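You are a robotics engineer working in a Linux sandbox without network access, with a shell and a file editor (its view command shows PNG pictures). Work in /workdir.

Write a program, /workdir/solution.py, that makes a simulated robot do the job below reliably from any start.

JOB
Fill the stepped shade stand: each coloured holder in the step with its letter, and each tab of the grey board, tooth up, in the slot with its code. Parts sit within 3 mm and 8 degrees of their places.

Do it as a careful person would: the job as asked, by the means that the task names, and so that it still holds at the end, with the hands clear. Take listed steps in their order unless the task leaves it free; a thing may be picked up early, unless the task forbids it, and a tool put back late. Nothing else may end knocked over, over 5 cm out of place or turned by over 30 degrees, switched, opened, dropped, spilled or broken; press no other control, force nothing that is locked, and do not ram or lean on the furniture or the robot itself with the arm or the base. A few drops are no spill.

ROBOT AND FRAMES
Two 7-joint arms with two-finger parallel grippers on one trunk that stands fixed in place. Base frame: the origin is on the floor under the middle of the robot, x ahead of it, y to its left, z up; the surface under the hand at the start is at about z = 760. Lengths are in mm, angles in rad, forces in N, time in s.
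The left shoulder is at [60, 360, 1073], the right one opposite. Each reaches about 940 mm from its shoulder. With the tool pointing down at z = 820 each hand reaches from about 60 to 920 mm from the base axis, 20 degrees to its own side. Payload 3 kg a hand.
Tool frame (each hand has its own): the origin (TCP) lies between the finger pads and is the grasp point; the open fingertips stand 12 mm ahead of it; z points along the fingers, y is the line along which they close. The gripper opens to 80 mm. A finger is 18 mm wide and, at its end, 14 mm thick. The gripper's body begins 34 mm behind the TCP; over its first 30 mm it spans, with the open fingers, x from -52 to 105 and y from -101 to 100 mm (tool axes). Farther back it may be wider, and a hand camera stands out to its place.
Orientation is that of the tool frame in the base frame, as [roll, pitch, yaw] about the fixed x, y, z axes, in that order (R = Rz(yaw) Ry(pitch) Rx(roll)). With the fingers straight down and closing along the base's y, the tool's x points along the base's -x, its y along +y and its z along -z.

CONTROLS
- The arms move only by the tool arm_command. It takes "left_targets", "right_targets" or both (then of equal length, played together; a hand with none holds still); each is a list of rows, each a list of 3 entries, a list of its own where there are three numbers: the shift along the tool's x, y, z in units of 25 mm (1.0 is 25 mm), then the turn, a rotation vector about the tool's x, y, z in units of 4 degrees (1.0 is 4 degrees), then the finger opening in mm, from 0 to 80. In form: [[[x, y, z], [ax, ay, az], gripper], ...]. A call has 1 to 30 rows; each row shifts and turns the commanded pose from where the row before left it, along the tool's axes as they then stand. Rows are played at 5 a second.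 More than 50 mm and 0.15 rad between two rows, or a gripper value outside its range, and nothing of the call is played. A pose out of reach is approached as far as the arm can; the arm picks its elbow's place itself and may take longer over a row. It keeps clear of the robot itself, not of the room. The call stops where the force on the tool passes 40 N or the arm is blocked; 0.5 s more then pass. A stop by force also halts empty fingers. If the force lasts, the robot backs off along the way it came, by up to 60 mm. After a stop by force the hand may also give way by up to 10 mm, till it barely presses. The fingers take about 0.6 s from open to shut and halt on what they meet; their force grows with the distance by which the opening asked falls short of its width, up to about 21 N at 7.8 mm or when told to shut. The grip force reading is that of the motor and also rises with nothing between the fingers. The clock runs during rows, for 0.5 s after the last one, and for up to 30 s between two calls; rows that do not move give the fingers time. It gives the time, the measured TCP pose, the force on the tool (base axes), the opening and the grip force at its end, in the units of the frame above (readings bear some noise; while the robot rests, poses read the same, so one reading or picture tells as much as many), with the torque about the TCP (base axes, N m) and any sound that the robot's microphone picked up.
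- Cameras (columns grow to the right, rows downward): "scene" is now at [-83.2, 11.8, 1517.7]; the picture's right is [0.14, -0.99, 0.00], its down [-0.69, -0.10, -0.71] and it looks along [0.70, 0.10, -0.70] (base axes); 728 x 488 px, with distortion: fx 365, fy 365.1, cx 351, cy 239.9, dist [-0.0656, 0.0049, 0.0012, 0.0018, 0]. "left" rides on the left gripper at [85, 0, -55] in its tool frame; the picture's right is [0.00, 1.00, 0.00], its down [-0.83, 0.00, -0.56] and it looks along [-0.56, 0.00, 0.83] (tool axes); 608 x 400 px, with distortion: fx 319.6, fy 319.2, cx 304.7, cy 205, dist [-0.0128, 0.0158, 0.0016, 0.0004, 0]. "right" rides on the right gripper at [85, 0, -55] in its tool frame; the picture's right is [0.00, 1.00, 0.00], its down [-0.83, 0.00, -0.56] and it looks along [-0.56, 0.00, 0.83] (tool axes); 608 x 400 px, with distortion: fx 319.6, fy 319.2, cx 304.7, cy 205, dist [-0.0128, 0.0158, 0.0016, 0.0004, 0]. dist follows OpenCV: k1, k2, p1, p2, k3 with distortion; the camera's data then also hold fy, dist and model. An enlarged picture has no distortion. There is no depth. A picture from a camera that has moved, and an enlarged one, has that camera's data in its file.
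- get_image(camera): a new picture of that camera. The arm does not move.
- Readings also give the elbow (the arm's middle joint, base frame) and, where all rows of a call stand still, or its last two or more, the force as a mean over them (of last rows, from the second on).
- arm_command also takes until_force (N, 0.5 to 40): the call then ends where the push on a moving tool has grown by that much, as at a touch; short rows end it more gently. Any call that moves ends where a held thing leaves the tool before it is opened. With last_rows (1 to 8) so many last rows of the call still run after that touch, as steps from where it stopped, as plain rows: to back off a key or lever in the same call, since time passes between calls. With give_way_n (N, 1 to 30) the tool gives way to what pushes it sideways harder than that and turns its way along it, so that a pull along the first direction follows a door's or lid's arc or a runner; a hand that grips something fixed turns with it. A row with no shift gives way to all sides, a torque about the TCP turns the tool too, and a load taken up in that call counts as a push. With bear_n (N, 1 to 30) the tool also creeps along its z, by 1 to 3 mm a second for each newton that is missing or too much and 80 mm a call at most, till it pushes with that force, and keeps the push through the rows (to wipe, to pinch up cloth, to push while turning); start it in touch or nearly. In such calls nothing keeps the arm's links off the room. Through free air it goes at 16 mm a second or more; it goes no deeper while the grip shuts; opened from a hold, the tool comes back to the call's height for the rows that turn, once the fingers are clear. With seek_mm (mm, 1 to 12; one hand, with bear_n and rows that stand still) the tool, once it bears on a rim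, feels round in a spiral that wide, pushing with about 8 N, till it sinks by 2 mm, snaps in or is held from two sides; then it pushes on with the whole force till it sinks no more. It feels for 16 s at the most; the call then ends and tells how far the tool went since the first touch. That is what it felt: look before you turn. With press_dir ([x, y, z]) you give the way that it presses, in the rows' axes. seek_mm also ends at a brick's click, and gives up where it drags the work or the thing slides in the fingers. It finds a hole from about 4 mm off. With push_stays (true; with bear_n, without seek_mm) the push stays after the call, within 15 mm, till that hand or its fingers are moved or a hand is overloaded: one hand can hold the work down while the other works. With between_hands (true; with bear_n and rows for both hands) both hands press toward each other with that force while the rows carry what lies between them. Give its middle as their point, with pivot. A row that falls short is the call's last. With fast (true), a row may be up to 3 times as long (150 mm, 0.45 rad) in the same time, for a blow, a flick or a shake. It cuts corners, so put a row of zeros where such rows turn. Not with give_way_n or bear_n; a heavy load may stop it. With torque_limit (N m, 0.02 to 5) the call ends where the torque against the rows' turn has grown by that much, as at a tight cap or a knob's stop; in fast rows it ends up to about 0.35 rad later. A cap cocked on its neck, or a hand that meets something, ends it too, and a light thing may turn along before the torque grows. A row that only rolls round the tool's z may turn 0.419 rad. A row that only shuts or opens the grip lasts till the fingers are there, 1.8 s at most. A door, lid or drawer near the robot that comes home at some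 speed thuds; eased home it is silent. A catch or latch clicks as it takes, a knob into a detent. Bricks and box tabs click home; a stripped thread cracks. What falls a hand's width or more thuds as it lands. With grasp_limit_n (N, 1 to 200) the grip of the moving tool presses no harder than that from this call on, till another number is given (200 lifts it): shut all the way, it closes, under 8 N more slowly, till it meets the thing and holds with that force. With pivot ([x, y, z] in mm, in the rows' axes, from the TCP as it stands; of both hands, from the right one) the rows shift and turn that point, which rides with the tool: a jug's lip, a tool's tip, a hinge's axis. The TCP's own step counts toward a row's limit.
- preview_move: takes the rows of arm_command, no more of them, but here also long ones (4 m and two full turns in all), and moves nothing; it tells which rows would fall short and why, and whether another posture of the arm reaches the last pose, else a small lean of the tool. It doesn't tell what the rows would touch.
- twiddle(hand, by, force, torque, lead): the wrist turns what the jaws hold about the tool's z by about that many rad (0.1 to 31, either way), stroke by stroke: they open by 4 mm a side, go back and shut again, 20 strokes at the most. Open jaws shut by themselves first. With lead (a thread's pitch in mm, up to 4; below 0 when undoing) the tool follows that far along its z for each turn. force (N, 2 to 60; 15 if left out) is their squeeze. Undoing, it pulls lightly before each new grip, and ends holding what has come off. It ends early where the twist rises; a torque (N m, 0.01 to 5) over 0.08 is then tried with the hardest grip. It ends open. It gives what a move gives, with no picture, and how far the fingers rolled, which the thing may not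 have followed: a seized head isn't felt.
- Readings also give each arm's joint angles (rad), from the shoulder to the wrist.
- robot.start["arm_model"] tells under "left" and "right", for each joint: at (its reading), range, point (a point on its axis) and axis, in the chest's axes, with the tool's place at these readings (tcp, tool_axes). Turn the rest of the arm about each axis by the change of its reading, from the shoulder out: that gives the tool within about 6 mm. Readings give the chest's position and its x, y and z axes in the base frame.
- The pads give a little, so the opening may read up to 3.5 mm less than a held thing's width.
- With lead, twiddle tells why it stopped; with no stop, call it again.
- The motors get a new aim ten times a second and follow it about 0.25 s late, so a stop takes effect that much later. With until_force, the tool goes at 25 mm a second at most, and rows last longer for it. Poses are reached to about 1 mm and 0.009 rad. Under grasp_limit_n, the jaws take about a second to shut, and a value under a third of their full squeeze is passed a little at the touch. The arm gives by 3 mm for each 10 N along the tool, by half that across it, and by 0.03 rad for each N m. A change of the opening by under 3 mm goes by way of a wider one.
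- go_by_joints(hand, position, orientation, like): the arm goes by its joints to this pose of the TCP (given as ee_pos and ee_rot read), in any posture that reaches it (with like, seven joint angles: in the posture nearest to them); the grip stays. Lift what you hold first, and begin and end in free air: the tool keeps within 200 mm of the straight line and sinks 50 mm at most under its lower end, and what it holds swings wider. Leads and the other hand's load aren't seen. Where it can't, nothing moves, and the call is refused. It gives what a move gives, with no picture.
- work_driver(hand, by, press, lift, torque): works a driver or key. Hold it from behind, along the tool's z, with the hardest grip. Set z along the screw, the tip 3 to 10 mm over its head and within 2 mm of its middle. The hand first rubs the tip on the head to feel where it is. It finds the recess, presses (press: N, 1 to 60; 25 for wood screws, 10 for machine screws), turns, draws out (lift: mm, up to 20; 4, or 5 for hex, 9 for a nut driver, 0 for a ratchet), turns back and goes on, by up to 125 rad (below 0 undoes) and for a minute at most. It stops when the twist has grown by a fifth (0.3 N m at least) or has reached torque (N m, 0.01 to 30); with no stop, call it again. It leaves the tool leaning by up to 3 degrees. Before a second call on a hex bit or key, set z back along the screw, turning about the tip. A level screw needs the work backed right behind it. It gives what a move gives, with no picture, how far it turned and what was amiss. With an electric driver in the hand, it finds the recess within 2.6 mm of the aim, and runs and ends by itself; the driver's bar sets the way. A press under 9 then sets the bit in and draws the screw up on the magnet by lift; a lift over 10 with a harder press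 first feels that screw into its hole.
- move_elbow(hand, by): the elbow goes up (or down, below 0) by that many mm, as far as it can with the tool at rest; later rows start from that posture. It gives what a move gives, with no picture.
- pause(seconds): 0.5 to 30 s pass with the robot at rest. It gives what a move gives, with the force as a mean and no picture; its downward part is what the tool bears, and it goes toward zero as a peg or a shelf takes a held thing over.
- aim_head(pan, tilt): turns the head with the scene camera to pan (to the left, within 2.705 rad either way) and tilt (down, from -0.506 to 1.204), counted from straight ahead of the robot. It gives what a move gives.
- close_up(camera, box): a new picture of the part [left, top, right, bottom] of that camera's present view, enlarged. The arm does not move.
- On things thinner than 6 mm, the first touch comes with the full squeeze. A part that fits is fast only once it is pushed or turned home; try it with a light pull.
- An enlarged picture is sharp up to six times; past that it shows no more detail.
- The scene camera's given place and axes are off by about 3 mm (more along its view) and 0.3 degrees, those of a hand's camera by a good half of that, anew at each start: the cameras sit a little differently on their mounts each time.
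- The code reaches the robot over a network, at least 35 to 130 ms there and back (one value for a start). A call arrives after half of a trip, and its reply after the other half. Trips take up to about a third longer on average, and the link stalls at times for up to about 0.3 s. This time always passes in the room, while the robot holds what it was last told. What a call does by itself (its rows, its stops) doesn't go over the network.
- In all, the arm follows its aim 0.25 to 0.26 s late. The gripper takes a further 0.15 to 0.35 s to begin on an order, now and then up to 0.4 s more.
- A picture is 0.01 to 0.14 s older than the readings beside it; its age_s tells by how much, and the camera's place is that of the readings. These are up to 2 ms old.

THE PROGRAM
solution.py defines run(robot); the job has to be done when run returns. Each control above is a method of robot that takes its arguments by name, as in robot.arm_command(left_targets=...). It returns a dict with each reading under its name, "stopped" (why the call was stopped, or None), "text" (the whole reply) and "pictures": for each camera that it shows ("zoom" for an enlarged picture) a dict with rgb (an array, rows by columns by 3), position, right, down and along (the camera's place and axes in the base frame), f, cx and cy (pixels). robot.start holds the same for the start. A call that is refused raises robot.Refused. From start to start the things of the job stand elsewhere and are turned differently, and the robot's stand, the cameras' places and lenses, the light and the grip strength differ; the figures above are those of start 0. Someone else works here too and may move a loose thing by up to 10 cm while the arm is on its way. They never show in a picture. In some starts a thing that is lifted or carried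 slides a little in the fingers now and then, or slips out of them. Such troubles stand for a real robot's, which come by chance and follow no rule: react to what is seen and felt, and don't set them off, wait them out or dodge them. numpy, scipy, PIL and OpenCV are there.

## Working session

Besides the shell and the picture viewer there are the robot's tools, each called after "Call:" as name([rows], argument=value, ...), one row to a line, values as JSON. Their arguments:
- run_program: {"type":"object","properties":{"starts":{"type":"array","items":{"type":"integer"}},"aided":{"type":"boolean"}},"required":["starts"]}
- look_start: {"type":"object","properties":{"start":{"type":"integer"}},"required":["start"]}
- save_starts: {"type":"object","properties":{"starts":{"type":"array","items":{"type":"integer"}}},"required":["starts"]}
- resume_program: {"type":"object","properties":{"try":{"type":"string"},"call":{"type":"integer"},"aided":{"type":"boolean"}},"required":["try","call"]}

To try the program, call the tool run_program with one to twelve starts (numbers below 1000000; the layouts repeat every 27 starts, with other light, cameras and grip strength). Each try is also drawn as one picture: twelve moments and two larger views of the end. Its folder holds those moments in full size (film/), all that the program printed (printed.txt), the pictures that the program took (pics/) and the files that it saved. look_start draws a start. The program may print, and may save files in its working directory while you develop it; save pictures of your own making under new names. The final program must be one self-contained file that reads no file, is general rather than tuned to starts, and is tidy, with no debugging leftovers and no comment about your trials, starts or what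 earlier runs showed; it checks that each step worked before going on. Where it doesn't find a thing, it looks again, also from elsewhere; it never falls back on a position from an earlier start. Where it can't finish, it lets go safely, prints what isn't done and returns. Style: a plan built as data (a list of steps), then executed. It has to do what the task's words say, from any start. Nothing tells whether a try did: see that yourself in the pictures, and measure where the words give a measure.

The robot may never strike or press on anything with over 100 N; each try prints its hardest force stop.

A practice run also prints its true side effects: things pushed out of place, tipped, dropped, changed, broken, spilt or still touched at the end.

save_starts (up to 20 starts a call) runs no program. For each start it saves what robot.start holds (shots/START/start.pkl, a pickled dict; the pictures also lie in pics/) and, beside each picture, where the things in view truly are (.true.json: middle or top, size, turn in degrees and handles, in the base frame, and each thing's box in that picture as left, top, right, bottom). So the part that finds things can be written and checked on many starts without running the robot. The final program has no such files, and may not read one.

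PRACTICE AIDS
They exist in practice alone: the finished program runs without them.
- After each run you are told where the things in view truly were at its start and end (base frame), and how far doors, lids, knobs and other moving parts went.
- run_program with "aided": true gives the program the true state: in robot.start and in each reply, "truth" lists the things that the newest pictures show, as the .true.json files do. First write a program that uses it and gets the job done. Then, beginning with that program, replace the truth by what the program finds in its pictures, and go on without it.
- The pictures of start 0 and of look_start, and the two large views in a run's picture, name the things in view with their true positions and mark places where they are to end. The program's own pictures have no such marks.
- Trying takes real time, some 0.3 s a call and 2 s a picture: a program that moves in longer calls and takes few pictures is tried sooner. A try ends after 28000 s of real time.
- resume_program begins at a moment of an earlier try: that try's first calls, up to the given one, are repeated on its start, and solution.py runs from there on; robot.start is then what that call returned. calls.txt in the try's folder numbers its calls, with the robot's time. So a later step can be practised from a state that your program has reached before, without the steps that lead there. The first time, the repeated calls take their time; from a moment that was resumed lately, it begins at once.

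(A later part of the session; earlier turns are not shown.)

```bash
cd /workdir && cat src/3_arms.py src/4_planning.py
```

```text
# ---------------------------------------------------------------------------- the arms

SIDES = {"left": 1, "right": -1}
CAMERA_MOUNT = frame_of((85, 0, -55), [(0, 1, 0), (-0.8275, 0, -0.5614), (-0.5614, 0, 0.8275)])
FINGER_TIP = 12.0
HAND_BOXES = np.array([
    block(21, 101, -108, -34), block(31, 40, -108, -70), block(13, 17, -82, -44, -41),  # body
    block(17, 15, -83, -48, 93), block(24, 7, -98, -68, 54),  # camera and its bracket
    block(25, 46, -146, -108, 0, 46), block(8, 52, -128, -108, 0, -52)], float)  # handle, cable
FINGER_BOXES = np.array([((-9, 0, -6), (9, 14.5, FINGER_TIP)), ((-10, 3, -12), (10, 19, -6)),
                         ((-10, 6, -18), (10, 23, -12)), ((-11, 6, -34), (11, 27.5, -18))], float)
HAND_SKIN = np.vstack([skin(box, 6.0) for box in HAND_BOXES])
FINGER_SKIN = np.vstack([skin(box, 3.0) for box in FINGER_BOXES])
UNDERSIDE = np.array([(np.cos(a) * np.sin(b), np.sin(a) * np.sin(b), -np.cos(b))
                      for b, count in ((0, 1), (0.4, 7), (0.8, 12), (1.2, 16), (1.57, 16))
                      for a in np.arange(count) * 2 * np.pi / count])
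ROW_LIMIT = 30
PACE = 45.0
STRAIGHTEST_ELBOW = 0.68


def both_fingers(points, opening):
    moved = points + (0, opening / 2, 0)
    return np.concatenate([moved, moved * (1, -1, 1)])


def gripper_boxes(opening):
    return np.concatenate([HAND_BOXES, np.sort(both_fingers(FINGER_BOXES, opening), axis=1)])


class Kinematics:
    """An arm's joints and bulk. Postures keep the third joint at zero, so the elbow is up."""

    def __init__(self, start, side):
        model = start["arm_model"][side]
        chest = frame_of(start["chest position"], start["chest axes"])
        self.rest, self.limits = np.array(model["at"]), np.array(model["range"])
        self.limits = self.limits + (0.12, -0.12)
        self.limits[3, 0], self.limits[5, 0] = STRAIGHTEST_ELBOW, 0.25
        self.pivots, self.axes = place(chest, model["point"]), model["axis"] @ chest[:3, :3].T
        self.axes /= norm(self.axes, axis=1, keepdims=True)
        self.tool = chest @ frame_of(model["tcp"], model["tool_axes"])
        self.twists = np.zeros((7, 4, 4))
        self.twists[:, :3, :3] = np.cross(np.eye(3), self.axes[:, None])
        self.twists[:, :3, 3] = np.cross(self.pivots, self.axes)
        wrist = self.pivots[4]
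        back = self.axes[4] * np.sign(self.axes[4] @ (self.pivots[3] - wrist))
        inward = -SIDES[side] * self.axes[5]
        self.forearm = np.array([np.r_[wrist + a * back + b * inward, radius] for a, b, radius in (
            (0, 0, 56), (0, 75, 56), (70, 75, 48), (140, 45, 52), (210, 10, 58), (280, 0, 60), (350, 0, 62))])
        self.wrist = np.array([(0, 0, -130, 51), (0, 0, -165, 49), (0, 0, -207, 53), (0, 0, -235, 50)], float)

    def links(self, postures):
        """For each joint, how the link behind it has moved from the rest posture."""
        angles = (postures - self.rest).T[..., None, None]
        twists = self.twists[:, None]
        turns = np.eye(4) + np.sin(angles) * twists + (1 - np.cos(angles)) * (twists @ twists)
        return np.array(list(itertools.accumulate(turns, np.matmul)))

    def tools(self, postures):
        return self.links(postures)[-1] @ self.tool

    def solve(self, goals):
        """A posture for each tool frame, and whether it really gets there."""
        postures = np.tile((0.0, 0.5, 0.0, 1.6, 0.0, 1.1, 0.0), (len(goals), 1))
        postures[:, 0] = np.arctan2(*(goals[:, :2, 3] - self.pivots[0, :2]).T[::-1]) * self.axes[0, 2]
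        left_over = inv(self.tools(postures)) @ goals
        postures[:, 6] = (self.axes[6] @ self.tool[:3, 2]) * np.arctan2(
            left_over[:, 1, 0] - left_over[:, 0, 1], left_over[:, 0, 0] + left_over[:, 1, 1])
        for _ in range(16):
            links = self.links(postures)
            tools = links[-1] @ self.tool
            axes = np.einsum("jnab,jb->nja", links[..., :3, :3], self.axes)
            pivots = np.einsum("jnab,jb->nja", links[..., :3, :], np.c_[self.pivots, np.ones(7)])
            effect = np.dstack([np.cross(axes, tools[:, None, :3, 3] - pivots) / 300, axes])
            effect[:, 2] = 0
            error = np.c_[(goals - tools)[:, :3, 3] / 300,
                          np.cross(tools[:, :3, :3], goals[:, :3, :3], axis=1).sum(2) / 2]
            step = np.linalg.solve(effect @ effect.transpose(0, 2, 1) + 1e-3 * np.eye(7),
                                   effect @ error[..., None])[..., 0]
            postures += step / np.maximum(1, abs(step).max(1, keepdims=True) / 0.4)
        middle = self.limits.mean(1)
        postures = (postures - middle + np.pi) % (2 * np.pi) - np.pi + middle
        within = ((postures > self.limits[:, 0]) & (postures < self.limits[:, 1])).all(1)
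        return postures, within & (abs(self.tools(postures) - goals)[:, :3].max((1, 2)) < 0.1)

    def underside(self, postures):
        """Points on the lower surface of forearm and wrist."""
        links = self.links(postures)
        balls = [place_all(frames, spheres[:, :3])[:, :, None] + spheres[:, 3:, None] * UNDERSIDE
                 for frames, spheres in ((links[4], self.forearm), (links[-1] @ self.tool, self.wrist))]
        return np.concatenate(balls, 1).reshape(len(postures), -1, 3)


class Arm:
    """One arm with its gripper and camera."""

    def __init__(self, robot, side):
        self.robot, self.side = robot, side
        self.model = Kinematics(robot.start, side)
        self.lens = Lens(robot.start["pictures"][side])
        self.read(robot.start)
        self.aim, self.opening = self.pose, 80.0

    def read(self, reply):
        self.pose = shift(*reply[self.side + "_ee_pos"])
        self.pose[:3, :3] = Rotation.from_euler("xyz", reply[self.side + "_ee_rot"]).as_matrix()
        self.posture = np.array(reply[self.side + "_joint angles"])
        self.width = float(np.clip(reply[self.side + "_gripper_width"], 0, 80))
        self.force = np.array(reply[self.side + "_force"])

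    def rows_through(self, goals, pace):
        """Rows that lead straight from goal to goal, each with the frame that it ends in."""
        at = self.aim
        for goal in goals:
            distance, angle = gap(at, goal)
            count = int(max(distance / pace, angle / 7.5)) + 1
            stride, twist = (goal - at)[:3, 3] / count, rotation_of(inv(at) @ goal) / count
            for _ in range(count):
                row = [(stride @ at[:3, :3] / 25).tolist(), (np.degrees(twist) / 4).tolist(), self.opening]
                at = shift(*stride) @ at @ spin(twist)
                yield row, at

    def play(self, goals, pace=PACE, wait=0, **options):
        """Moves through the goals and then waits some rows; gives why it stopped early, if it did."""
        steps = list(self.rows_through(list(goals) + [goals[-1]] * wait, pace))
        for batch in batches(steps, ROW_LIMIT):
            rows, ends = zip(*batch)
            reply = ask(self.robot, "arm_command", **{self.side + "_targets": list(rows)}, **options)
            self.read(reply)
            distance, angle = gap(self.pose, ends[-1])
            stopped = reply["stopped"] or ("the arm fell short" if distance > 12 or angle > 4 else None)
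            lost_track = stopped or "out of reach" in reply["text"]
            trust = 1.0 if lost_track else 1 - 0.8 / max(1.0, distance / 1.6, angle / 0.8)
            self.aim = blend(ends[-1], self.pose, trust)
            if stopped:
                return stopped
        return None

    def move(self, goals, **options):
        stopped = self.play(goals, **options)
        if stopped:
            raise Trouble(f"the {self.side} arm stopped: {stopped}")

    def aim_for(self, goal):
        """The aim that allows for the share of the present error that tends to stay."""
        return goal @ inv(blend(self.aim, self.pose, 0.45)) @ self.aim

    def settle(self, goal, point=(0, 0, 0), within=0.7):
        """Goes to a goal nearby, again and again until a point of the tool is where the goal has it."""
        for _ in range(4):
            miss = place(self.pose, point) - place(goal, point)
            if norm(miss * (1, 1, 0.6)) < within and gap(self.pose, goal)[1] < 0.8:
                return
            self.move([self.aim_for(goal)], pace=8.0, wait=1)

    def set_fingers(self, opening):
        self.opening = opening
        if self.play([self.aim]):
            self.play([self.aim])

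    def bear_down(self, goals, force, **options):
        """Moves through the goals while pressing straight down."""
        self.play(goals, bear_n=force, press_dir=(-self.aim[2, :3]).tolist(), **options)
        self.aim = self.pose

    def raise_elbow(self):
        if abs(self.posture[2]) > 0.3:
            self.read(ask(self.robot, "move_elbow", hand=self.side, by=300))
            self.aim = self.pose

    def look(self, points=None):
        """A picture from the hand's camera, enlarged around the points if any are given."""
        camera = self.pose @ CAMERA_MOUNT
        reply = ask(self.robot, "close_up", camera=self.side, box=self.lens.box_around(camera, points))
        fingers = self.pose, gripper_boxes(self.width)[len(HAND_BOXES):]
        return View(reply["pictures"]["zoom"], self.lens, camera, [fingers])


# ---------------------------------------------------------------------------- planning moves

# Left of the board, from here back and from this height up, the arms keep out for the bench lamp.
ROOF_X, ROOF_Y, ROOF_Z = -25.0, 325.0, 1150.0
SAMPLES_PER_ROW = 4
TOUCHING = 40.0


class Terrain:
    """How high everything on the desk reaches, and the room that this leaves for an arm."""

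    def __init__(self, chart, ground, board, solids):
        self.chart, self.board = chart, board
        tops = np.zeros_like(ground)
        boxes = [place(frame, corners_of(box)) for frame, boxes in solids for box in boxes]
        for corners in sorted(boxes, key=lambda corners: corners[:, 2].max()):
            footprint = cv2.convexHull(chart.cells(corners)[:, ::-1].copy())
            cv2.fillConvexPoly(tops, footprint, corners[:, 2].max())
        self.heights = {0: np.maximum(ground, tops)}

    def over(self, points, margin):
        """The height of each point over all that lies within the margin of it."""
        if margin not in self.heights:
            self.heights[margin] = cv2.dilate(self.heights[0], disc(margin))
        return points[..., 2] - self.chart.value(self.heights[margin], points, DESK_Z)

    def room(self, points, margin):
        return self.over(points, margin).min(-1)

    def bumping(self, before, after):
        """How unwelcome it is to slide a part's points from here to there: into something, or up an edge."""
        depths = -self.over(after, 1) * (self.over(before, 1) > -3.5)
        return 8 * (depths > 10).any(-1) + np.minimum(16, 250 * (abs(depths - 7) < 3.5).mean(-1))

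    def under_roof(self, underside):
        x, y, _ = np.moveaxis(place(inv(self.board), underside), -1, 0)
        return ~((x > ROOF_X) & (y > ROOF_Y) & (underside[..., 2] + 60 > ROOF_Z)).any(-1)

    def bodies(self, model, tools, openings):
        """The tool frames within reach, by number; for each the points of the fingers, those of
        hand and forearm, and how near the joints come to their limits."""
        postures, reached = model.solve(tools)
        underside = model.underside(postures)
        chosen = np.flatnonzero(reached & self.under_roof(underside))
        tools, postures = tools[chosen], postures[chosen]
        apart = np.reshape(openings, (-1, 1, 1))[chosen] * both_fingers(0 * FINGER_SKIN, 1.0)
        fingers = place_all(tools, both_fingers(FINGER_SKIN, 0.0) + apart)
        bulk = np.hstack([place_all(tools, HAND_SKIN), underside[chosen]])
        slack = np.minimum(postures - model.limits[:, 0], model.limits[:, 1] - postures)
        return chosen, fingers, bulk, np.maximum(0, 1 - slack / 0.3).sum(1)

    def strain(self, model, tools, openings, spare=0):
        """How unwelcome each tool frame is; infinite if out of reach or touching something."""
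        strain = np.full(len(tools), np.inf)
        hopeful = np.flatnonzero((tools[:, 2, 2] < 0.1) & (self.room(place_all(tools, HAND_SKIN[::20]), 4) > 2))
        for batch in batches(hopeful, 50):
            chosen, fingers, bulk, stretch = self.bodies(model, tools[batch], np.array(openings)[batch])
            free = (self.room(fingers, 1 + spare) > 0.4 + spare) & (self.room(bulk, 4 + spare) > 2 + spare)
            close = sum(self.room(points, margin + spare) < height + spare for points, margin, height in (
                (bulk, 12, 7), (bulk, 7, 4), (bulk, 7, 4), (fingers, 4, 0.4)))
            strain[batch[chosen]] = np.where(free, close + 2 * stretch, np.inf)
        return strain

    def crowding(self, model, tools, openings):
        """Like the strain, but by degrees, so that a search can follow it; TOUCHING is too much."""
        crowding = np.full(len(tools), 10 * TOUCHING)
        chosen, fingers, bulk, stretch = self.bodies(model, tools, openings)
        crowding[chosen] = 2 * stretch
        for points, margin, height, weight in (
                (fingers, 1, 0.4, TOUCHING), (fingers, 3, 0.4, 1), (bulk, 2, 1, TOUCHING),
                (bulk, 4, 2, 4), (bulk, 6, 3, 2), (bulk, 9, 5, 1.5), (bulk, 12, 7, 1)):
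            count = (self.over(points, margin) < height).sum(1)
            crowding[chosen] += weight * ((count > 0) + 0.1 * np.log1p(count))
        return crowding

    def route(self, model, keys, carried):
        """Frames that lead through the keys and over all that is in the way, and a cost for them.

        carried are the points of the fingers and their load, in the tool's frame.
        """
        postures = sweep(model, keys)
        tools, underside = model.tools(postures), model.underside(postures)
        points = np.hstack([place_all(tools, np.vstack([HAND_SKIN, carried])), underside])
        lacking = ndimage.maximum_filter1d(12 - self.room(points, 10), 2 * SAMPLES_PER_ROW + 1)
        lifts = arch_over(np.maximum(lacking[::SAMPLES_PER_ROW], 0))
        frames = [raised(tool, lift) for tool, lift in zip(tools[::SAMPLES_PER_ROW], lifts)]
        postures, reached = model.solve(np.array(frames))
        unfit = ~(reached & self.under_roof(model.underside(postures)))
        pauses = [2 if lift > 15 else 1 for lift in lifts[[0, -1]]]
        frames = frames[:1] * pauses[0] + frames[1:-1] + frames[-1:] * pauses[1]
        return frames[int(lifts[0] == 0):] + [keys[-1]], lifts.max() + 300 * unfit.mean() + 200 * unfit.any()

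    def viewpoint(self, model, target, offset, yaw):
        """The cost and the tool frame of a look at the target, from about target + offset."""
        slides = spread(0.6, 0.15)
        strays = np.array([(x, y, 0) for x in slides for y in slides])
        eyes = target + offset + strays * norm(offset)
        rays = target + (eyes - target)[:, None] * np.linspace(0.15, 1, 60)[:, None]
        eye_costs = 9 * norm(strays, axis=1) + 6 * (self.room(rays, 0) < 0)
        rolls = np.array([turn("z", roll) @ inv(CAMERA_MOUNT) for roll in range(0, 360, 15)])
        tools = (np.array([aimed(eye, target) for eye in eyes])[:, None] @ rolls).reshape(-1, 4, 4)
        twist = abs((heading(tools[:, :2, 1].T) - 90 - yaw + 180) % 360 - 180)
        costs = np.repeat(eye_costs, len(rolls)) + 2 * np.arccos(-tools[:, 2, 2]) ** 2 + twist / 90
        for batch in batches(costs.argsort(), 50):
            total = costs[batch] + self.strain(model, tools[batch], np.full(len(batch), 80), spare=14)
            if total.min() < np.inf:
                return total.min(), tools[batch[total.argmin()]]
        return np.inf, None


def aimed(eye, target):
    """A camera frame at the eye that looks at the target."""
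    along = (target - eye) / norm(target - eye)
    right = np.cross(along, (1, 0, 0.5))
    right /= norm(right)
    return frame_of(eye, [right, np.cross(along, right), along])


def sweep(model, keys):
    """Postures that lead by the joints, at an even pace, through the key frames."""
    postures = model.solve(np.array(keys))[0]

    def between(shares):
        return np.transpose([np.interp(shares, range(len(keys)), joint) for joint in postures.T])

    shares = np.linspace(0, len(keys) - 1, 37)
    tools = model.tools(between(shares))
    rows = np.cumsum([0] + [max(distance / (0.85 * PACE), angle / 7, 1e-6)
                            for distance, angle in map(gap, tools, tools[1:])])
    samples = np.linspace(0, rows[-1], SAMPLES_PER_ROW * (int(rows[-1]) + 1) + 1)
    return between(np.interp(samples, rows, shares))


def arch_over(values):
    """The lowest curve without dips that lies over the values."""
    arch = values.copy()
    for i, j in itertools.combinations(range(len(values)), 2):
        arch[i:j + 1] = np.maximum(arch[i:j + 1], np.linspace(values[i], values[j], j + 1 - i))
    return arch


def cheapest_chain(leg_costs):
    """The nodes on the cheapest way from the first node to the last, or none if there is no way."""
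    totals, before = dijkstra(np.where(np.isinf(leg_costs), 0, leg_costs), indices=0, return_predecessors=True)
    chain = [len(leg_costs) - 1]
    while np.isfinite(totals[-1]) and chain[0] != 0:
        chain.insert(0, before[chain[0]])
    return chain if chain[0] == 0 else []
```

```bash
cd /workdir && cat src/5_parts_handling.py; diff src_023/6_job.py src/6_job.py
```

```text
# ---------------------------------------------------------------------------- how the parts are handled

FROM_ABOVE = [(-60, 0, 165)]
FROM_FRONT_OR_BACK = [(-110, 0, 125), (110, 0, 125)]
MISHAP_LIMIT, VAIN_SEARCH = 12, 4  # a vain search counts as this many mishaps


class Thing:
    """frame is where the thing was last seen, or None while that is unknown."""

    def __init__(self, name, shape):
        self.name, self.shape, self.frame = name, shape, None

    def __str__(self):
        return self.name

    def middle(self, frame=None):
        return place(self.frame if frame is None else frame, self.shape.centre)

    def offset_from(self, frame):
        return norm(self.middle() - self.middle(frame)), gap(self.frame, frame)[1]

    def surroundings(self, frame=None, margin=0):
        outward = self.shape.corners - self.shape.centre
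        corners = self.shape.centre + 1.25 * outward + margin * np.sign(outward)
        return place(self.frame if frame is None else frame, corners)


class Part(Thing):
    """A thing that is carried. berth is what it sits in; sighting is the last close view of it."""

    def __init__(self, name, shape, code):
        super().__init__(f"{name} {code}", shape)
        self.code, self.berth, self.sighting = code, None, None
        self.mishaps = 0

    def given_up(self):
        return self.mishaps >= MISHAP_LIMIT

    def lies(self):
        return abs(self.frame[2, self.long_axis]) < 0.7

    def viewing_offsets(self):
        return FROM_ABOVE if self.lies() else FROM_FRONT_OR_BACK

    def levelled(self):
        """The frame that the part rolls into when level fingers close on it."""
        _, first, second = np.roll(self.frame[2, :3], -self.long_axis)
        roll = np.degrees(np.arctan2(first, second)) if self.lies() else 0.0
        return self.frame @ about(self.shape.centre, turn("xyz"[self.long_axis], 45 - (roll + 45) % 90))

    def refit_held(self, grip, view):
        """The part as it sits in the fingers, where it may have slid down and swung."""
        firm = fit_shape(self.shape, self.frame, [view], self.held_doubt, self.held_reaches)
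        if grip.width < TAB_HALF[1]:
            return firm  # Seen edge-on, a slide does not show; the descent feels it instead.
        tool = self.frame @ grip.frame
        slips = np.array([raised(tool @ turn("y", swing) @ inv(tool), -slide)
                          for slide in range(-2, 13) for swing in spread(self.swing, 3)])
        slid = search_shape(self.shape, self.frame, view, slips, self.held_doubt, blur=0.6, tries=2)
        return slid if slid.support > firm.support + 0.06 else firm

    def spine(self):
        """The frame in the middle of a lying part that has y along the part and x level."""
        along = self.frame[:3, self.long_axis]
        level = turn("z", heading(along) - 90)[:3, 0]
        return frame_of(self.middle(), [level, along, np.cross(level, along)])

    def breadth(self):
        """How wide the lying part is for level fingers."""
        return float(self.widths @ abs(inv(self.levelled()) @ self.spine())[:3, 0])

    def makeshift_tools(self, choices, flip):
        """Tool frames in the spine's frame, and finger openings, for rows of choices.

        A row holds: how far along the part (a share), how far aside, how much too high, and by
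        how many degrees the hand is skewed, leans along the part and rolls over it.
        """
        along, aside, high, skew, _, roll = choices.T
        breadth, slant = self.breadth(), abs(np.tan(np.radians(skew)))
        tools = np.tile(np.eye(4), (len(choices), 1, 1))
        tools[:, :3, :3] = Rotation.from_euler("ZXY", choices[:, 3:], degrees=True).as_matrix()
        tools = tools @ turn("z", flip) @ DOWN
        x, y, z = tools[:, 2, :3].T
        tips = FINGER_TIP * z - 9 * abs(x) + breadth / 2 * abs(y) + np.maximum(0, -aside * y)
        tools[:, :2, 3] = aside[:, None] * tools[:, :2, 1]
        tools[:, 1, 3] += along * (self.grippable - breadth / 2 * slant - abs(aside) / 2) - 7 * tools[:, 1, 2]
        tools[:, 2, 3] = high - self.grip_depth - tips
        return tools, breadth * np.hypot(1, slant) + 18 * slant + 2 * abs(aside) + abs(roll) / 4 + 10


# A way to hold a part: the tool's frame in the part's, the part's width there, the finger
# openings for taking and for leaving it, and how much it is disliked. slack leads from that
# frame to the one before the fingers close, if they are to draw the part straight.
Grip = namedtuple("Grip", "frame width taking leaving cost slack", defaults=[np.eye(4)])


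class Berth:
    """A place for a part: the thing that carries it, its frame on that, and how deep it goes in."""

    def __init__(self, carrier, local, depth):
        self.carrier, self.local, self.depth = carrier, local, depth

    @property
    def frame(self):
        return self.carrier.frame @ self.local


def holder_grips():
    for roll, flip, offset, lean, depth in itertools.product(
            (0, 90, 180, 270), (-90, 90), (0, -20, 20, -37, 37), spread(45, 15), (6, 8, 15)):
        if depth == 15 or roll == 0:
            rise = 12 * np.cos(np.radians(lean)) + 9 * abs(np.sin(np.radians(lean))) - depth
            frame = (shift(*HOLDER.centre) @ turn("y", roll) @ shift(0, offset, 12 + rise)
                     @ turn("x", lean) @ turn("z", flip) @ DOWN)
            yield Grip(frame, 24.0, 38.0, 31.0, abs(offset) / 30 + abs(lean) / 15 + 2 * (depth < 8))


def tab_grips():
    """Grips on the flat of the handle and, less liked, across its edges."""
    for flip, lean in itertools.product((0, 180), spread(30, 7.5)):
        for height in (37.5, 39.5):
            frame = shift(z=height - abs(lean) / 12) @ turn("x", lean) @ turn("z", flip - 90) @ DOWN
            yield Grip(frame, 3.0, 26.0, 17.0, abs(lean) / 12 + (height - 37.5) / 2)
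        for height in (40.0, 46.0):
            frame = shift(z=height) @ turn("y", lean) @ turn("z", flip) @ DOWN
            yield Grip(frame, 9.6, 17.0, 16.0, 2.3 + abs(lean) / 12 + (height - 40) / 6)


def righting_grips():
    """Slanted grips with which a lying tab can be set upright; a fingertip's corner is near the ground."""
    for (yaw, width, reach), flip, lean in itertools.product(
            ((0, 9.6, 1.5), (-90, 3.0, 3.6)), (0, 180), (30, 45, 60, 75)):
        slant = turn("y", -lean) @ DOWN
        corner = place(slant, (-9, 0, FINGER_TIP))
        frame = turn("z", yaw) @ shift(*(reach, 0, 35) - corner) @ slant @ turn("z", flip)
        yield Grip(frame, width, width + 10, width + 7, abs(lean - 55) / 15)


def presses():
    """Tool frames that set the lowest part of the closed fingertips down on the origin."""
    tips = both_fingers(corners_of(FINGER_BOXES[0]), 0)
    for yaw, lean, roll in itertools.product(range(0, 360, 10), spread(20, 20), spread(15, 15)):
        tool = turn("z", yaw) @ turn("y", lean) @ turn("x", roll) @ DOWN
        corners = place(tool, tips)
        yield shift(*-corners[corners[:, 2] < corners[:, 2].min() + 1].mean(0)) @ tool


class Holder(Part):
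    long_axis, grips = 1, list(holder_grips())
    drop, safe_entry, tolerance = 2.5, 1.5, (2.0, 3.0)
    least_support, loose_doubt = 0.6, HOLDER_DOUBT
    held_doubt, held_reaches, swing = (1, 3, 3, 4, 2, 0.5), (3.0, 2.0, 1.2, 0.8), 18
    widths, grippable, grip_depth = np.array([24.0, 100.0, 24.0]), 46.0, 3.0
    leeway = [(-1, 1), (-23, 23), (0, 5), (-20, 20), (-50, 50), (-25, 25)]
    dislikes = np.array([1, 1 / 15, 1 / 4, 1 / 4, 1 / 30, 1 / 6])

    def __init__(self, letter):
        super().__init__("holder", HOLDER, letter)

    def refit(self, frame, view, reach=6.0):
        return refit_holder(self.code, frame, view, reach)


class Tab(Part):
    long_axis, upright_grips, lying_grips = 2, list(tab_grips()), list(righting_grips())
    drop, safe_entry, tolerance = 2.5, 6.0, (3.0, 7.0)
    least_support, loose_doubt = 0.68, (0.5, 1.5, 1.5, 3, 0.7, 0.7)
    held_doubt, held_reaches, swing = (0.7, 0.7, 0.4, 1, 1, 0.5), (1.2, 0.8), 0
    widths, grippable, grip_depth = np.array([3.0, 9.6, 57.0]), 22.0, 4.0
    leeway = [(-1, 0.5), (-23, 23), (0, 3), (-50, 50), (-35, 35), (-0.5, 0.5)]
    dislikes = np.array([1, 1 / 15, 1 / 4, 1 / 20, 1 / 10, 0])

    def __init__(self, code):
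        super().__init__("tab", TAB, code)

    @property
    def grips(self):
        return self.upright_grips + self.lying_grips * bool(self.lies())

    def refit(self, frame, view, reach=3.0):
        motions = desk_motions(self.middle(frame), spread(reach, 1))
        fit = search_shape(TAB, frame, view, motions, (0.7, 0.7, 1, 2, 2, 2), blur=0.6, tries=2)
        match = code_matches(fit.frame, view)[CODES.index(self.code)]
        return Fit(fit.frame, (fit.support + match) / 2)


105d104
< SEARCHES = 3
160c159
<         picture = self.robot.close_up(camera="scene", box=box)["pictures"]["zoom"]
---
>         picture = ask(self.robot, "close_up", camera="scene", box=box)["pictures"]["zoom"]
243,245c242,243
<         part.berth, frame = None, None
<         if part.vain_searches < SEARCHES:
<             frame = self.search_holder(part) if isinstance(part, Holder) else self.search_tab(part)
---
>         part.berth = None
>         frame = self.search_holder(part) if isinstance(part, Holder) else self.search_tab(part)
248c246
<             part.vain_searches += 1
---
>             part.mishaps += VAIN_SEARCH
284c282
<         for merit, x, y, yaw in itertools.islice(itertools.chain(hints, spotted), 6):
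---
>         for _, x, y, yaw in itertools.islice(itertools.chain(hints, spotted), 6):
286c284
<             note("guess", holder, merit, spot)
---
>             note("guess", holder, spot)
335c333
< NUDGES = [(0, 0), (0, 0), (1.5, 0), (-1.5, 0), (0, 1.8), (0, -1.8), None, (0, 0), (3, 0), (-3, 0), (0, 3.6), (0, -3.6)]
---
> NUDGES = [(0, 0), (0, 0), None, (0, 0), (2.5, 0), (-2.5, 0), (0, 3), (0, -3)]
448,449c446,447
<                 costs = sum(terrain.crowding(arm.model, raised(blend(np.eye(4), slide, done) @ tools, -4), 0 * tools[:, 0, 0])
<                             for done in (0, 0.33, 0.67, 1))
---
>                 stages = [raised(blend(np.eye(4), slide, done) @ tools, -4) for done in (0, 0.33, 0.67, 1)]
>                 costs = sum(terrain.crowding(arm.model, stage, np.zeros(len(stage))) for stage in stages)
460c458
<                     arm.play([arm.aim] * 5 + [slide @ arm.aim], pace=4, bear_n=4, press_dir=(-tool[2, :3]).tolist())
---
>                     arm.bear_down([arm.aim] * 5 + [slide @ arm.aim], 4, pace=4)
553c551,554
<         """Lowers the part into the berth; tells if it went in, and lifts it off the rim if not."""
---
>         """Lowers the part into the berth; tells if it went in, and lifts it off the rim if not.
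> 
>         A tab that meets the rim feels round for the hole first.
>         """
564c565,572
<         if stopped and berth.depth and (arm.pose - goal)[2, 3] > max(drop + 1, berth.depth - part.safe_entry):
---
>         if not (stopped and berth.depth):
>             return True
>         deep_enough = goal[2, 3] + max(drop + 1, berth.depth - part.safe_entry)
>         if arm.pose[2, 3] > deep_enough and isinstance(part, Tab):
>             arm.bear_down([arm.aim] * 2, 6, seek_mm=4)
>             note("sought", (arm.pose @ inv(self.grip.frame) - berth.frame)[:3, 3], arm.force, arm.width)
>             self.check_hold(arm)
>         if arm.pose[2, 3] > deep_enough:
570c578
<         part = self.held
---
>         part, as_taken = self.held, self.grip
571a580
>             self.grip = as_taken
656,657c665,666
<                 self.robot.aim_head(pan=pan, tilt=HEAD_TILT)
<                 self.scene_camera = camera_frame(self.robot.get_image(camera="scene")["pictures"]["scene"])
---
>                 ask(self.robot, "aim_head", pan=pan, tilt=HEAD_TILT)
>                 self.scene_camera = camera_frame(ask(self.robot, "get_image", camera="scene")["pictures"]["scene"])
723c732,734
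<         self.bring(self.holders[letter], self.homes[self.holders[letter]])
---
>         holder = self.holders[letter]
>         if not holder.given_up():
>             self.bring(holder, self.homes[holder])
735,736c746,748
<         if self.at_home(self.holders[letter]) and self.waiting_tabs(letter):
<             tab = max(self.waiting_tabs(letter), key=self.urgency)
---
>         tabs = [tab for tab in self.waiting_tabs(letter) if not tab.given_up()]
>         if tabs and self.at_home(self.holders[letter]):
>             tab = max(tabs, key=self.urgency)
803c815
<         except (Trouble, job.robot.Refused) as trouble:
---
>         except Trouble as trouble:
```

```bash
cd /workdir && cat src/1_parts.py
```

```text
"""Fill the stepped shade stand: three holders into their steps, twelve tabs into their slots.

Parts are found by fitting their known shapes to camera pictures. Every grasp is chosen
against a model of the arms and a map of what stands on the desk. Lengths are in mm; a
"frame" is a 4x4 pose, in the base frame unless its name says otherwise.
"""
import contextlib
import copy
import functools
import itertools
from collections import namedtuple

import cv2
import numpy as np
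from numpy.linalg import inv, norm
from scipy import ndimage
from scipy.optimize import differential_evolution, least_squares, linear_sum_assignment
from scipy.sparse.csgraph import dijkstra
from scipy.spatial import KDTree
from scipy.spatial.transform import Rotation


class Trouble(Exception):
    """A step did not work out; looking again and retrying may help."""


def ask(robot, control, **arguments):
    """The reply of one of the robot's controls."""
    try:
        return getattr(robot, control)(**arguments)
    except robot.Refused as refusal:
        raise Trouble(f"{control} was refused: {refusal}") from refusal


# ---------------------------------------------------------------------------- frames

def shift(x=0.0, y=0.0, z=0.0):
    frame = np.eye(4)
    frame[:3, 3] = x, y, z
    return frame


def spin(vector):
    """The frame turned by a rotation vector in radians."""
    frame = np.eye(4)
    frame[:3, :3] = cv2.Rodrigues(np.asarray(vector, float))[0]
    return frame


def turn(axis, degrees):
    return spin(np.eye(3)["xyz".index(axis)] * np.radians(degrees))


def motion_of(six):
    """The frame of a shift and a rotation vector, given as six numbers."""
    return shift(*six[:3]) @ spin(six[3:])


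def frame_of(position, axes):
    frame = shift(*position)
    frame[:3, :3] = Rotation.from_matrix(np.transpose(axes)).as_matrix()
    return frame


def rotation_of(frame):
    return Rotation.from_matrix(frame[:3, :3]).as_rotvec()


def place(frame, points):
    return np.asarray(points, float) @ frame[:3, :3].T + frame[:3, 3]


def place_all(frames, points):
    """The points placed by each of the frames."""
    return points @ frames[:, :3, :3].transpose(0, 2, 1) + frames[:, None, :3, 3]


def about(point, motion):
    """The motion carried out about a point instead of the origin."""
    return shift(*point) @ motion @ shift(*-np.asarray(point, float))


def raised(frame, height):
    return shift(z=height) @ frame


def gap(a, b):
    """Distance and angle in degrees between two frames."""
    return norm(a[:3, 3] - b[:3, 3]), np.degrees(norm(rotation_of(inv(a) @ b)))


def blend(a, b, share):
    return shift(*share * (b - a)[:3, 3]) @ a @ spin(share * rotation_of(inv(a) @ b))


def heading(vector):
    return np.degrees(np.arctan2(vector[1], vector[0]))


def spread(limit, step):
    count = int(round(limit / step))
    return np.arange(-count, count + 1) * step


def batches(items, size):
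    return [items[first:first + size] for first in range(0, len(items), size)]


DOWN = turn("y", 180)


# ---------------------------------------------------------------------------- the parts

def loop(corners):
    return list(zip(corners, corners[1:] + corners[:1]))


def outline(x0, x1, y0, y1, z):
    return loop([(x0, y0, z), (x1, y0, z), (x1, y1, z), (x0, y1, z)])


def keyed_outline(x, half_x, half_y, cut, z):
    """A rectangle with its two rear corners cut off."""
    side = [(x - half_x, half_y), (x + half_x - cut, half_y), (x + half_x, half_y - cut)]
    return loop([(a, b, z) for a, b in side] + [(a, -b, z) for a, b in side[::-1]])


def uprights(half_x, half_y, z0, z1, x=0.0, y=0.0):
    return [((x + a, y + b, z0), (x + a, y + b, z1))
            for a in (-half_x, half_x) for b in (-half_y, half_y)]


def block(half_x, half_y, z0, z1, x=0.0, y=0.0):
    return (x - half_x, y - half_y, z0), (x + half_x, y + half_y, z1)


def corners_of(box):
    return np.array(list(itertools.product(*np.transpose(box))))


def skin(box, spacing):
    """Points all over the surface of a box."""
    ticks = [np.linspace(a, b, int(np.ceil((b - a) / spacing)) + 1) for a, b in zip(*box)]
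    points = np.stack(np.meshgrid(*ticks), -1).reshape(-1, 3)
    return points[((points == box[0]) | (points == box[1])).any(1)]


class Shape:
    """A rigid part: solid boxes, and points along the edges that show in a picture."""

    def __init__(self, builds, spacing):
        boxes, edges = (sum(lists, []) for lists in zip(*builds))
        self.boxes = np.array(boxes, float)
        self.centre = (self.boxes[:, 0].min(0) + self.boxes[:, 1].max(0)) / 2
        self.corners = np.vstack([corners_of(box) for box in self.boxes])
        self.skin = np.vstack([skin(box, 2 * spacing) for box in self.boxes])
        points, tangents = [], []
        for start, end in np.array(edges, float):
            length = norm(end - start)
            count = max(2, int(length / spacing))
            margin = min(0.2, 1.0 / length)
            share = margin + (1 - 2 * margin) * (np.arange(count) + 0.5) / count
            points.append(start + share[:, None] * (end - start))
            tangents.append(np.tile((end - start) / length, (count, 1)))
        self.points, self.tangents = np.vstack(points), np.vstack(tangents)

    def joined(self, other, offset):
        """This shape with the boxes and edges of another one, set at an offset."""
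        both = copy.copy(self)
        both.boxes = np.vstack([self.boxes, other.boxes + offset])
        both.points = np.vstack([self.points, other.points[::2] + offset])
        both.tangents = np.vstack([self.tangents, other.tangents[::2]])
        return both


DESK_Z = 760.0
LETTERS = "ABC"
CODES = [letter + digit for letter in LETTERS for digit in "1234"]

# Board frame: the middle of its top; x runs up the steps, y along them to the left.
# The stand's frame is the same as long as nobody has shifted it on the board.
BOARD_HALF = (100.0, 205.0)
BOARD_THICKNESS = 6.0
STEPS = [(-6.0, 10.0), (32.0, 21.0), (70.0, 32.0)]
LETTER_PATCH_Y = 59.5
SOCKETS = [(x, side * y) for side in (1, -1) for x in (8.0, 60.0) for y in (108.0, 142.0, 176.0)]
SOCKET_DEPTH = 12.0
POCKET_DEPTH = 6.0

# Holder frame: the middle of its sole; x runs from the codes to the slots, slot 1 lies at +y.
HOLDER_HEIGHT = 24.0
SLOT_X = 6.1
SLOT_Y = {"1": 37.5, "2": 12.5, "3": -12.5, "4": -37.5}
SLOT_DEPTH = 14.0

# Tab frame: the middle of its lower end; x runs through the flat handle, z up to the tooth.
TAB_HALF = (1.5, 4.8)
TAB_SHOULDER = 42.0
TAB_LENGTH = 57.0
TAB_BAND = (17.5, 24.0)
TAB_REST, TAB_SLANT = 2.5, 2.1  # lying flat: the height of its middle, and how the tooth props it up


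def board_build():
    boxes, edges = [block(*BOARD_HALF, -BOARD_THICKNESS, 0)], []
    for x, y in SOCKETS:
        boxes.append(block(5, 8.1, 0, SOCKET_DEPTH, x, y))
        edges += outline(x - 5, x + 5, y - 8.1, y + 8.1, SOCKET_DEPTH)
        edges += uprights(5, 8.1, 0, SOCKET_DEPTH, x, y)
    return boxes, edges


def stand_build():
    boxes, edges = [], []
    for x, z in STEPS:
        boxes += [block(19, 68, 0, z, x), block(8.3, 50.3, z, z + 6, x - 4),
                  block(12.3, 42.3, z, z + 6, x)]
        edges += outline(x - 19, x + 19, -68, 68, z) + keyed_outline(x, 12.3, 50.3, 8, z + 6.2)
        for y in (-LETTER_PATCH_Y, LETTER_PATCH_Y):
            edges += outline(x - 8, x + 8, y - 6.5, y + 6.5, z)
    return boxes, edges


def holder_build():
    boxes = [block(12, 50, 6, 24), block(5.4, 46.4, 0, 6, -3), block(8.4, 40.4, 0, 6)]
    edges = outline(-12, 12, -50, 50, 24) + outline(-12, 12, -50, 50, 6) + uprights(12, 50, 6, 24)
    edges += keyed_outline(0, 8.4, 46.4, 6, 0)
    edges += [((-12, y, 24), (12, y, 24)) for y in (-25, 0, 25)]
    for y in SLOT_Y.values():
        edges += outline(SLOT_X - 2.1, SLOT_X + 2.1, y - 5.4, y + 5.4, 23.8)
    return boxes, edges


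def tab_build():
    x, y = TAB_HALF
    boxes = [block(x, y, 0, TAB_SHOULDER), block(3.3, 3.6, 46, 52), block(1.5, 4.3, 52, TAB_LENGTH)]
    edges = uprights(x, y, 0, TAB_SHOULDER) + outline(-x, x, -y, y, 0)
    edges += outline(-x, x, -y, y, TAB_SHOULDER)
    edges += [((side, -y, z), (side, y, z)) for side in (-x, x) for z in TAB_BAND]
    return boxes, edges


BOARD, STAND = Shape([board_build()], 1.5), Shape([stand_build()], 3.0)
BOARD_WITH_STAND = Shape([board_build(), stand_build()], 3.0)
HOLDER, TAB = Shape([holder_build()], 2.0), Shape([tab_build()], 1.0)

# The printed characters as pen strokes, 10 units high: (width, strokes).
GLYPHS = {
    "A": (5.2, [[(1, .9), (2.2, 9.1), (3, 9.1), (4.2, .9)], [(1.3, 2.7), (3.9, 2.7)]]),
    "B": (5.0, [[(1, 5.4), (2.5, 5.4), (4, 4.4), (4, 1.8), (3.2, .9), (1, .9), (1, 9.1), (3, 9.1),
                 (3.8, 8.2), (3.8, 6.4), (2.5, 5.4)]]),
    "C": (4.9, [[(3.9, 7.2), (3.9, 8.3), (3.3, 9.1), (1.7, 9.1), (1, 8.3), (1, 1.7), (1.7, .9),
                 (3.3, .9), (3.9, 1.7), (3.9, 3.2)]]),
    "1": (3.4, [[(2.4, .9), (2.4, 9.1), (.8, 8)]]),
    "2": (5.0, [[(1, 7.2), (1, 8.2), (1.7, 9.1), (3.3, 9.1), (4, 8.2), (4, 6.8), (1.1, 2.5),
                 (1.1, .9), (4.1, .9)]]),
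    "3": (5.0, [[(1, 7.4), (1, 8.3), (1.7, 9.1), (3.2, 9.1), (3.9, 8.2), (3.9, 6.4), (2.6, 5.4),
                 (4, 4.4), (4, 1.8), (3.3, .9), (1.7, .9), (1, 1.8), (1, 3.2)]]),
    "4": (5.4, [[(3.7, .9), (3.7, 9.1), (2.8, 9.1), (.9, 2.6), (4.6, 2.6)]]),
}
PRINT_SCALE = 4

# A flat patch on a part: its middle, its reading directions and its size.
Face = namedtuple("Face", "middle right up width height")


def face_points(face):
    across = (np.arange(int(face.width * PRINT_SCALE)) + 0.5) / PRINT_SCALE - face.width / 2
    down = (np.arange(int(face.height * PRINT_SCALE)) + 0.5) / PRINT_SCALE - face.height / 2
    return (np.array(face.middle) + across[None, :, None] * np.array(face.right)
            - down[:, None, None] * np.array(face.up))


def printed(face, words, size):
    """The ink on a face (1 where dark); words are (text, right of middle, above middle)."""
    fine = 4 * PRINT_SCALE
    ink = np.zeros((int(face.height * fine), int(face.width * fine)), np.uint8)
    unit = size / 10
    for text, right, up in words:
        left = right - unit * (sum(GLYPHS[c][0] + 0.7 for c in text) - 0.7) / 2
        for width, strokes in (GLYPHS[c] for c in text):
            for stroke in strokes:
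                xy = np.array(stroke) * unit + (left, up - size / 2)
                pixels = (xy * (1, -1) + (face.width / 2, face.height / 2)) * fine
                cv2.polylines(ink, [pixels.astype(np.int32)], False, 255, int(1.9 * unit * fine))
            left += unit * (width + 0.7)
    shape = (int(face.width * PRINT_SCALE), int(face.height * PRINT_SCALE))
    return cv2.resize(ink, shape, interpolation=cv2.INTER_AREA).astype(np.float32) / 255


def holder_faces(letter):
    """The four long faces of a holder, each with its ink."""
    top = Face((0, 0, 24), (0, -1, 0), (1, 0, 0), 96, 22)
    front = Face((-12, 0, 15), (0, -1, 0), (0, 0, 1), 96, 15)
    back = Face((12, 0, 15), (0, 1, 0), (0, 0, 1), 96, 15)
    sole = Face((0, 0, 0), (0, 1, 0), (1, 0, 0), 78, 14)
    top_ink = printed(top, [(letter + d, -y, -5.0) for d, y in SLOT_Y.items()], 10)
    spots = face_points(top)
    for y in SLOT_Y.values():
        top_ink[(abs(spots[..., 0] - SLOT_X) < 2.1) & (abs(spots[..., 1] - y) < 5.4)] = 1
    front_ink = printed(front, [(letter + d, -y, 0.8) for d, y in SLOT_Y.items()], 10)
    return [(top, top_ink), (front, front_ink), (back, printed(back, [], 10)),
            (sole, printed(sole, [], 10))]


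def tab_face(side, z, length):
    """A patch on the front (side -1) or back (side 1) of a tab; its code reads upward."""
    return Face((side * TAB_HALF[0], 0, z), (0, 0, 1), (0, -side, 0), length, 8.5)


HOLDER_FACES = {letter: holder_faces(letter) for letter in LETTERS}
TAB_INK = {code: printed(tab_face(-1, 0, 12), [(code, 0, 0)], 8.6) for code in CODES}
TAB_CODE_Z = 33.2
```

```bash
cd /workdir && sed -n 488,520p src/6_job.py; ls runs | tail; ls runs/027* | head -20
```

```text
        return True

    @staticmethod
    def reach_down(arm, tool, to_ground):
        """Lowers the open fingers to the tool frame, or on to the ground just under it."""
        near = raised(tool, 2.0 * to_ground)
        arm.move([arm.aim_for(near)], pace=5, until_force=5)
        if gap(arm.pose, near)[0] > 4 or arm.force[2] > 4:
            raise Trouble("something is in the way of the fingers")
        arm.settle(near, within=1.0)
        if to_ground:
            arm.play([raised(arm.aim, -4.5)], pace=0.7, until_force=2)
            note("ground", (arm.pose - tool)[:3, 3], arm.force)

    def way_up(self, arm):
        """Frames that lift the held part, and draw it out from under anything that overhangs it."""
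        terrain, load = self.terrain(self.held, lean=True), place(inv(self.grip.frame), self.held.shape.skin)
        best, fewest = None, np.inf
        for x, y, yaw in sorted(itertools.product(spread(42, 6), repeat=3), key=norm):
            aside = shift(x, y) @ about(arm.aim[:3, 3], turn("z", yaw)) @ arm.aim
            touches = (terrain.over(place(raised(aside, HOVER), load), 4) < 0).sum()
            if touches < 0.7 * fewest:
                way = np.array([raised(blend(arm.aim, aside, share), height)
                                for height, share in ((4, 0), (9, 0), (18, 0.2), (30, 0.7), (HOVER, 1))])
                if best is None or terrain.crowding(arm.model, way[2:], [arm.width] * 3).max() < TOUCHING:
                    best, fewest = way, touches
                    note("way up", x, y, yaw, touches)
            if fewest == 0:
                break
        return best

    def pick(self, arm, part, grip):
        """Takes the part up; tells whether it was still there."""
027_start10016
027_start1089
027_start2000
027_start3003
027_start4008
027_start5011
027_start6013
027_start7013
027_start8015
027_start9015
runs/027_start10016:
calls.txt
film
film.png
pics
printed.txt
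solution.py

runs/027_start1089:
calls.txt
film
film.png
pics
printed.txt
solution.py

runs/027_start2000:
calls.txt
film
film.png
```

```bash
cd /workdir && sed -n 155,205p runs/027_start1089/calls.txt | cut -c1-220; cat pv.py; ls runs/027_start1089/film; cat runs/027_start1089/printed.txt | head
```

```text
155 340.5 s arm_command
156 341.6 s arm_command
157 342.8 s arm_command
158 344.1 s arm_command
159 345.7 s arm_command
160 350.5 s arm_command
161 350.7 s close_up
162 386.5 s arm_command
163 387.6 s move_elbow
164 392.6 s arm_command
165 395.6 s arm_command
166 400.2 s arm_command
167 401.3 s arm_command
168 406.2 s arm_command
169 406.4 s close_up
170 408.6 s move_elbow
171 410.3 s arm_command
172 410.5 s close_up
173 441.7 s move_elbow
174 444.3 s arm_command
175 444.5 s close_up
176 447.7 s arm_command
177 448.9 s arm_command
178 450.9 s arm_command
179 454.1 s arm_command
180 454.2 s close_up
181 455.5 s arm_command
182 457.5 s arm_command
183 458.8 s arm_command
184 460.2 s arm_command
185 463.5 s arm_command
186 463.6 s close_up
187 486.0 s arm_command
188 486.1 s close_up
189 489.1 s arm_command
190 490.4 s arm_command
191 492.1 s arm_command
192 499.0 s arm_command
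193 500.5 s arm_command
194 500.6 s close_up
195 502.0 s arm_command
196 504.1 s arm_command
197 505.3 s arm_command
198 506.8 s arm_command
199 508.9 s move_elbow
200 515.4 s arm_command
201 515.5 s close_up
202 522.0 s arm_command
203 522.1 s close_up
204 525.0 s arm_command
205 526.0 s arm_command
# pv.py cols scale rundir:a:b ...  -> montage of the run's own pictures, by call number
import sys,glob,cv2,lg,os
def pics(d):
    calls=[int(l.split()[0]) for l in open(d+'/calls.txt') if 'close_up' in l]
    files=sorted(glob.glob(d+'/pics/*zoom.png'))
    assert len(calls)==len(files),(len(calls),len(files))
    return dict(zip(calls,files))
if __name__=='__main__':
    ims=[];lab=[]
    for a in sys.argv[3:]:
        d,lo,hi=a.split(':')
        for c,p in pics(d).items():
            if int(lo)<=c<int(hi): ims.append(cv2.imread(p)[:,:,::-1]);lab.append(f'{d[14:]}:{c}')
    lg.montage('v/a.png',ims,int(sys.argv[1]),float(sys.argv[2]),lab)
00_0s.png
01_29s.png
02_65s.png
03_93s.png
04_134s.png
05_176s.png
06_269s.png
07_338s.png
08_486s.png
09_607s.png
10_795s.png
11_951s.png
All holders and tabs are in their places.
```

View /workdir/runs/027_start1089/film.png

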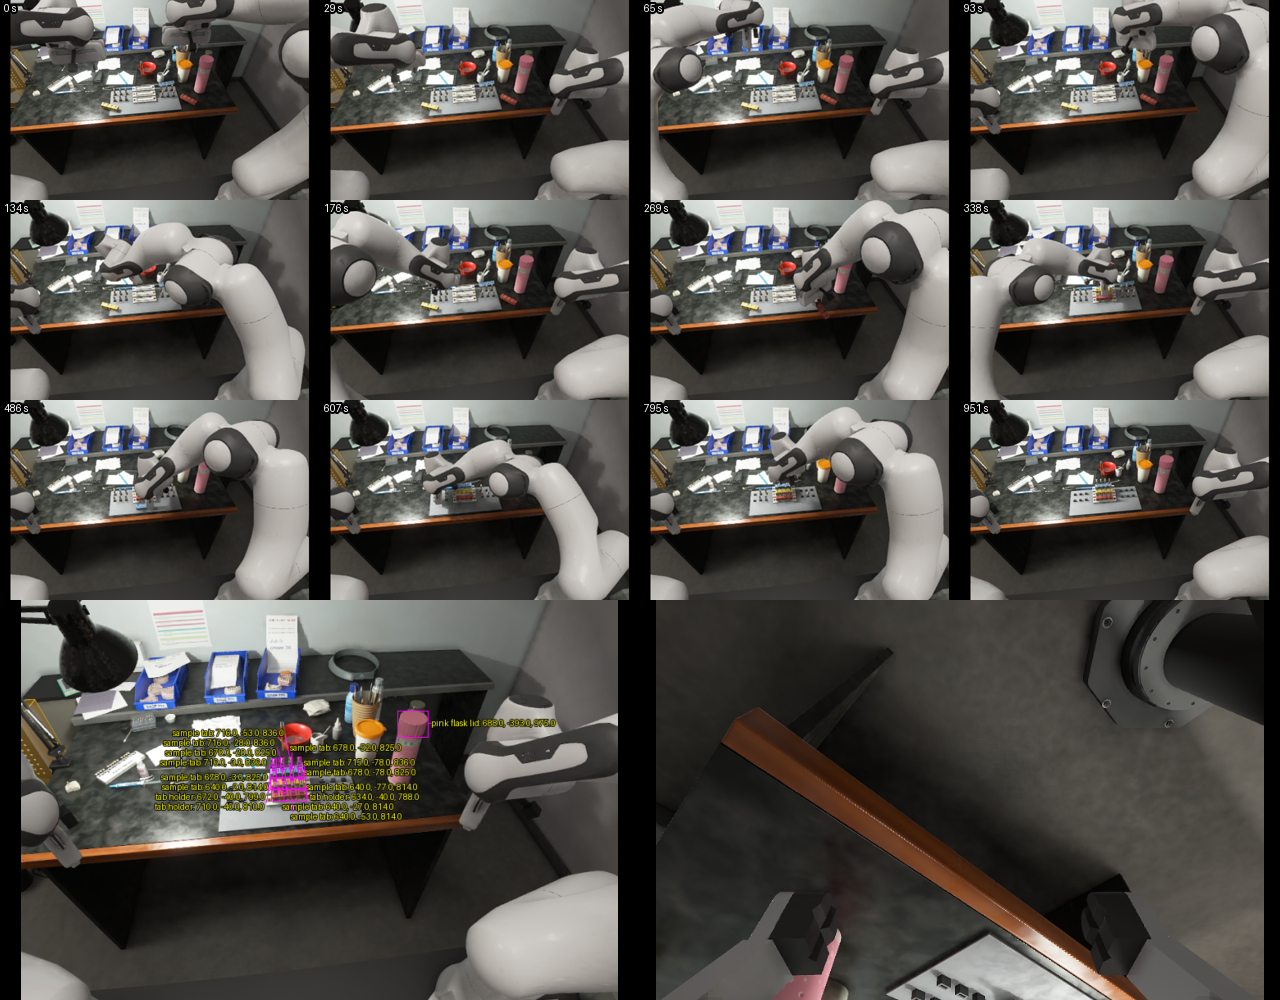

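```bash
cd /workdir && python3 pv.py 4 0.6 runs/027_start1089:160:204 && python3 -c "
import cv2
a=cv2.imread('runs/027_start1089/film/07_338s.png');b=cv2.imread('runs/027_start1089/film/11_951s.png');c=cv2.imread('runs/027_start1089/film/00_0s.png');d=cv2.imread('runs/027_start1089/film/09_607s.png')
print(a.shape)
import numpy as np
f=lambda x:cv2.resize(x[110:290,280:540],None,fx=2.5,fy=2.5,interpolation=cv2.INTER_CUBIC)
cv2.imwrite('v/b.png',np.vstack([np.hstack([f(c),f(a)]),np.hstack([f(d),f(b)])]))"
```

```text
(400, 640, 3)
```

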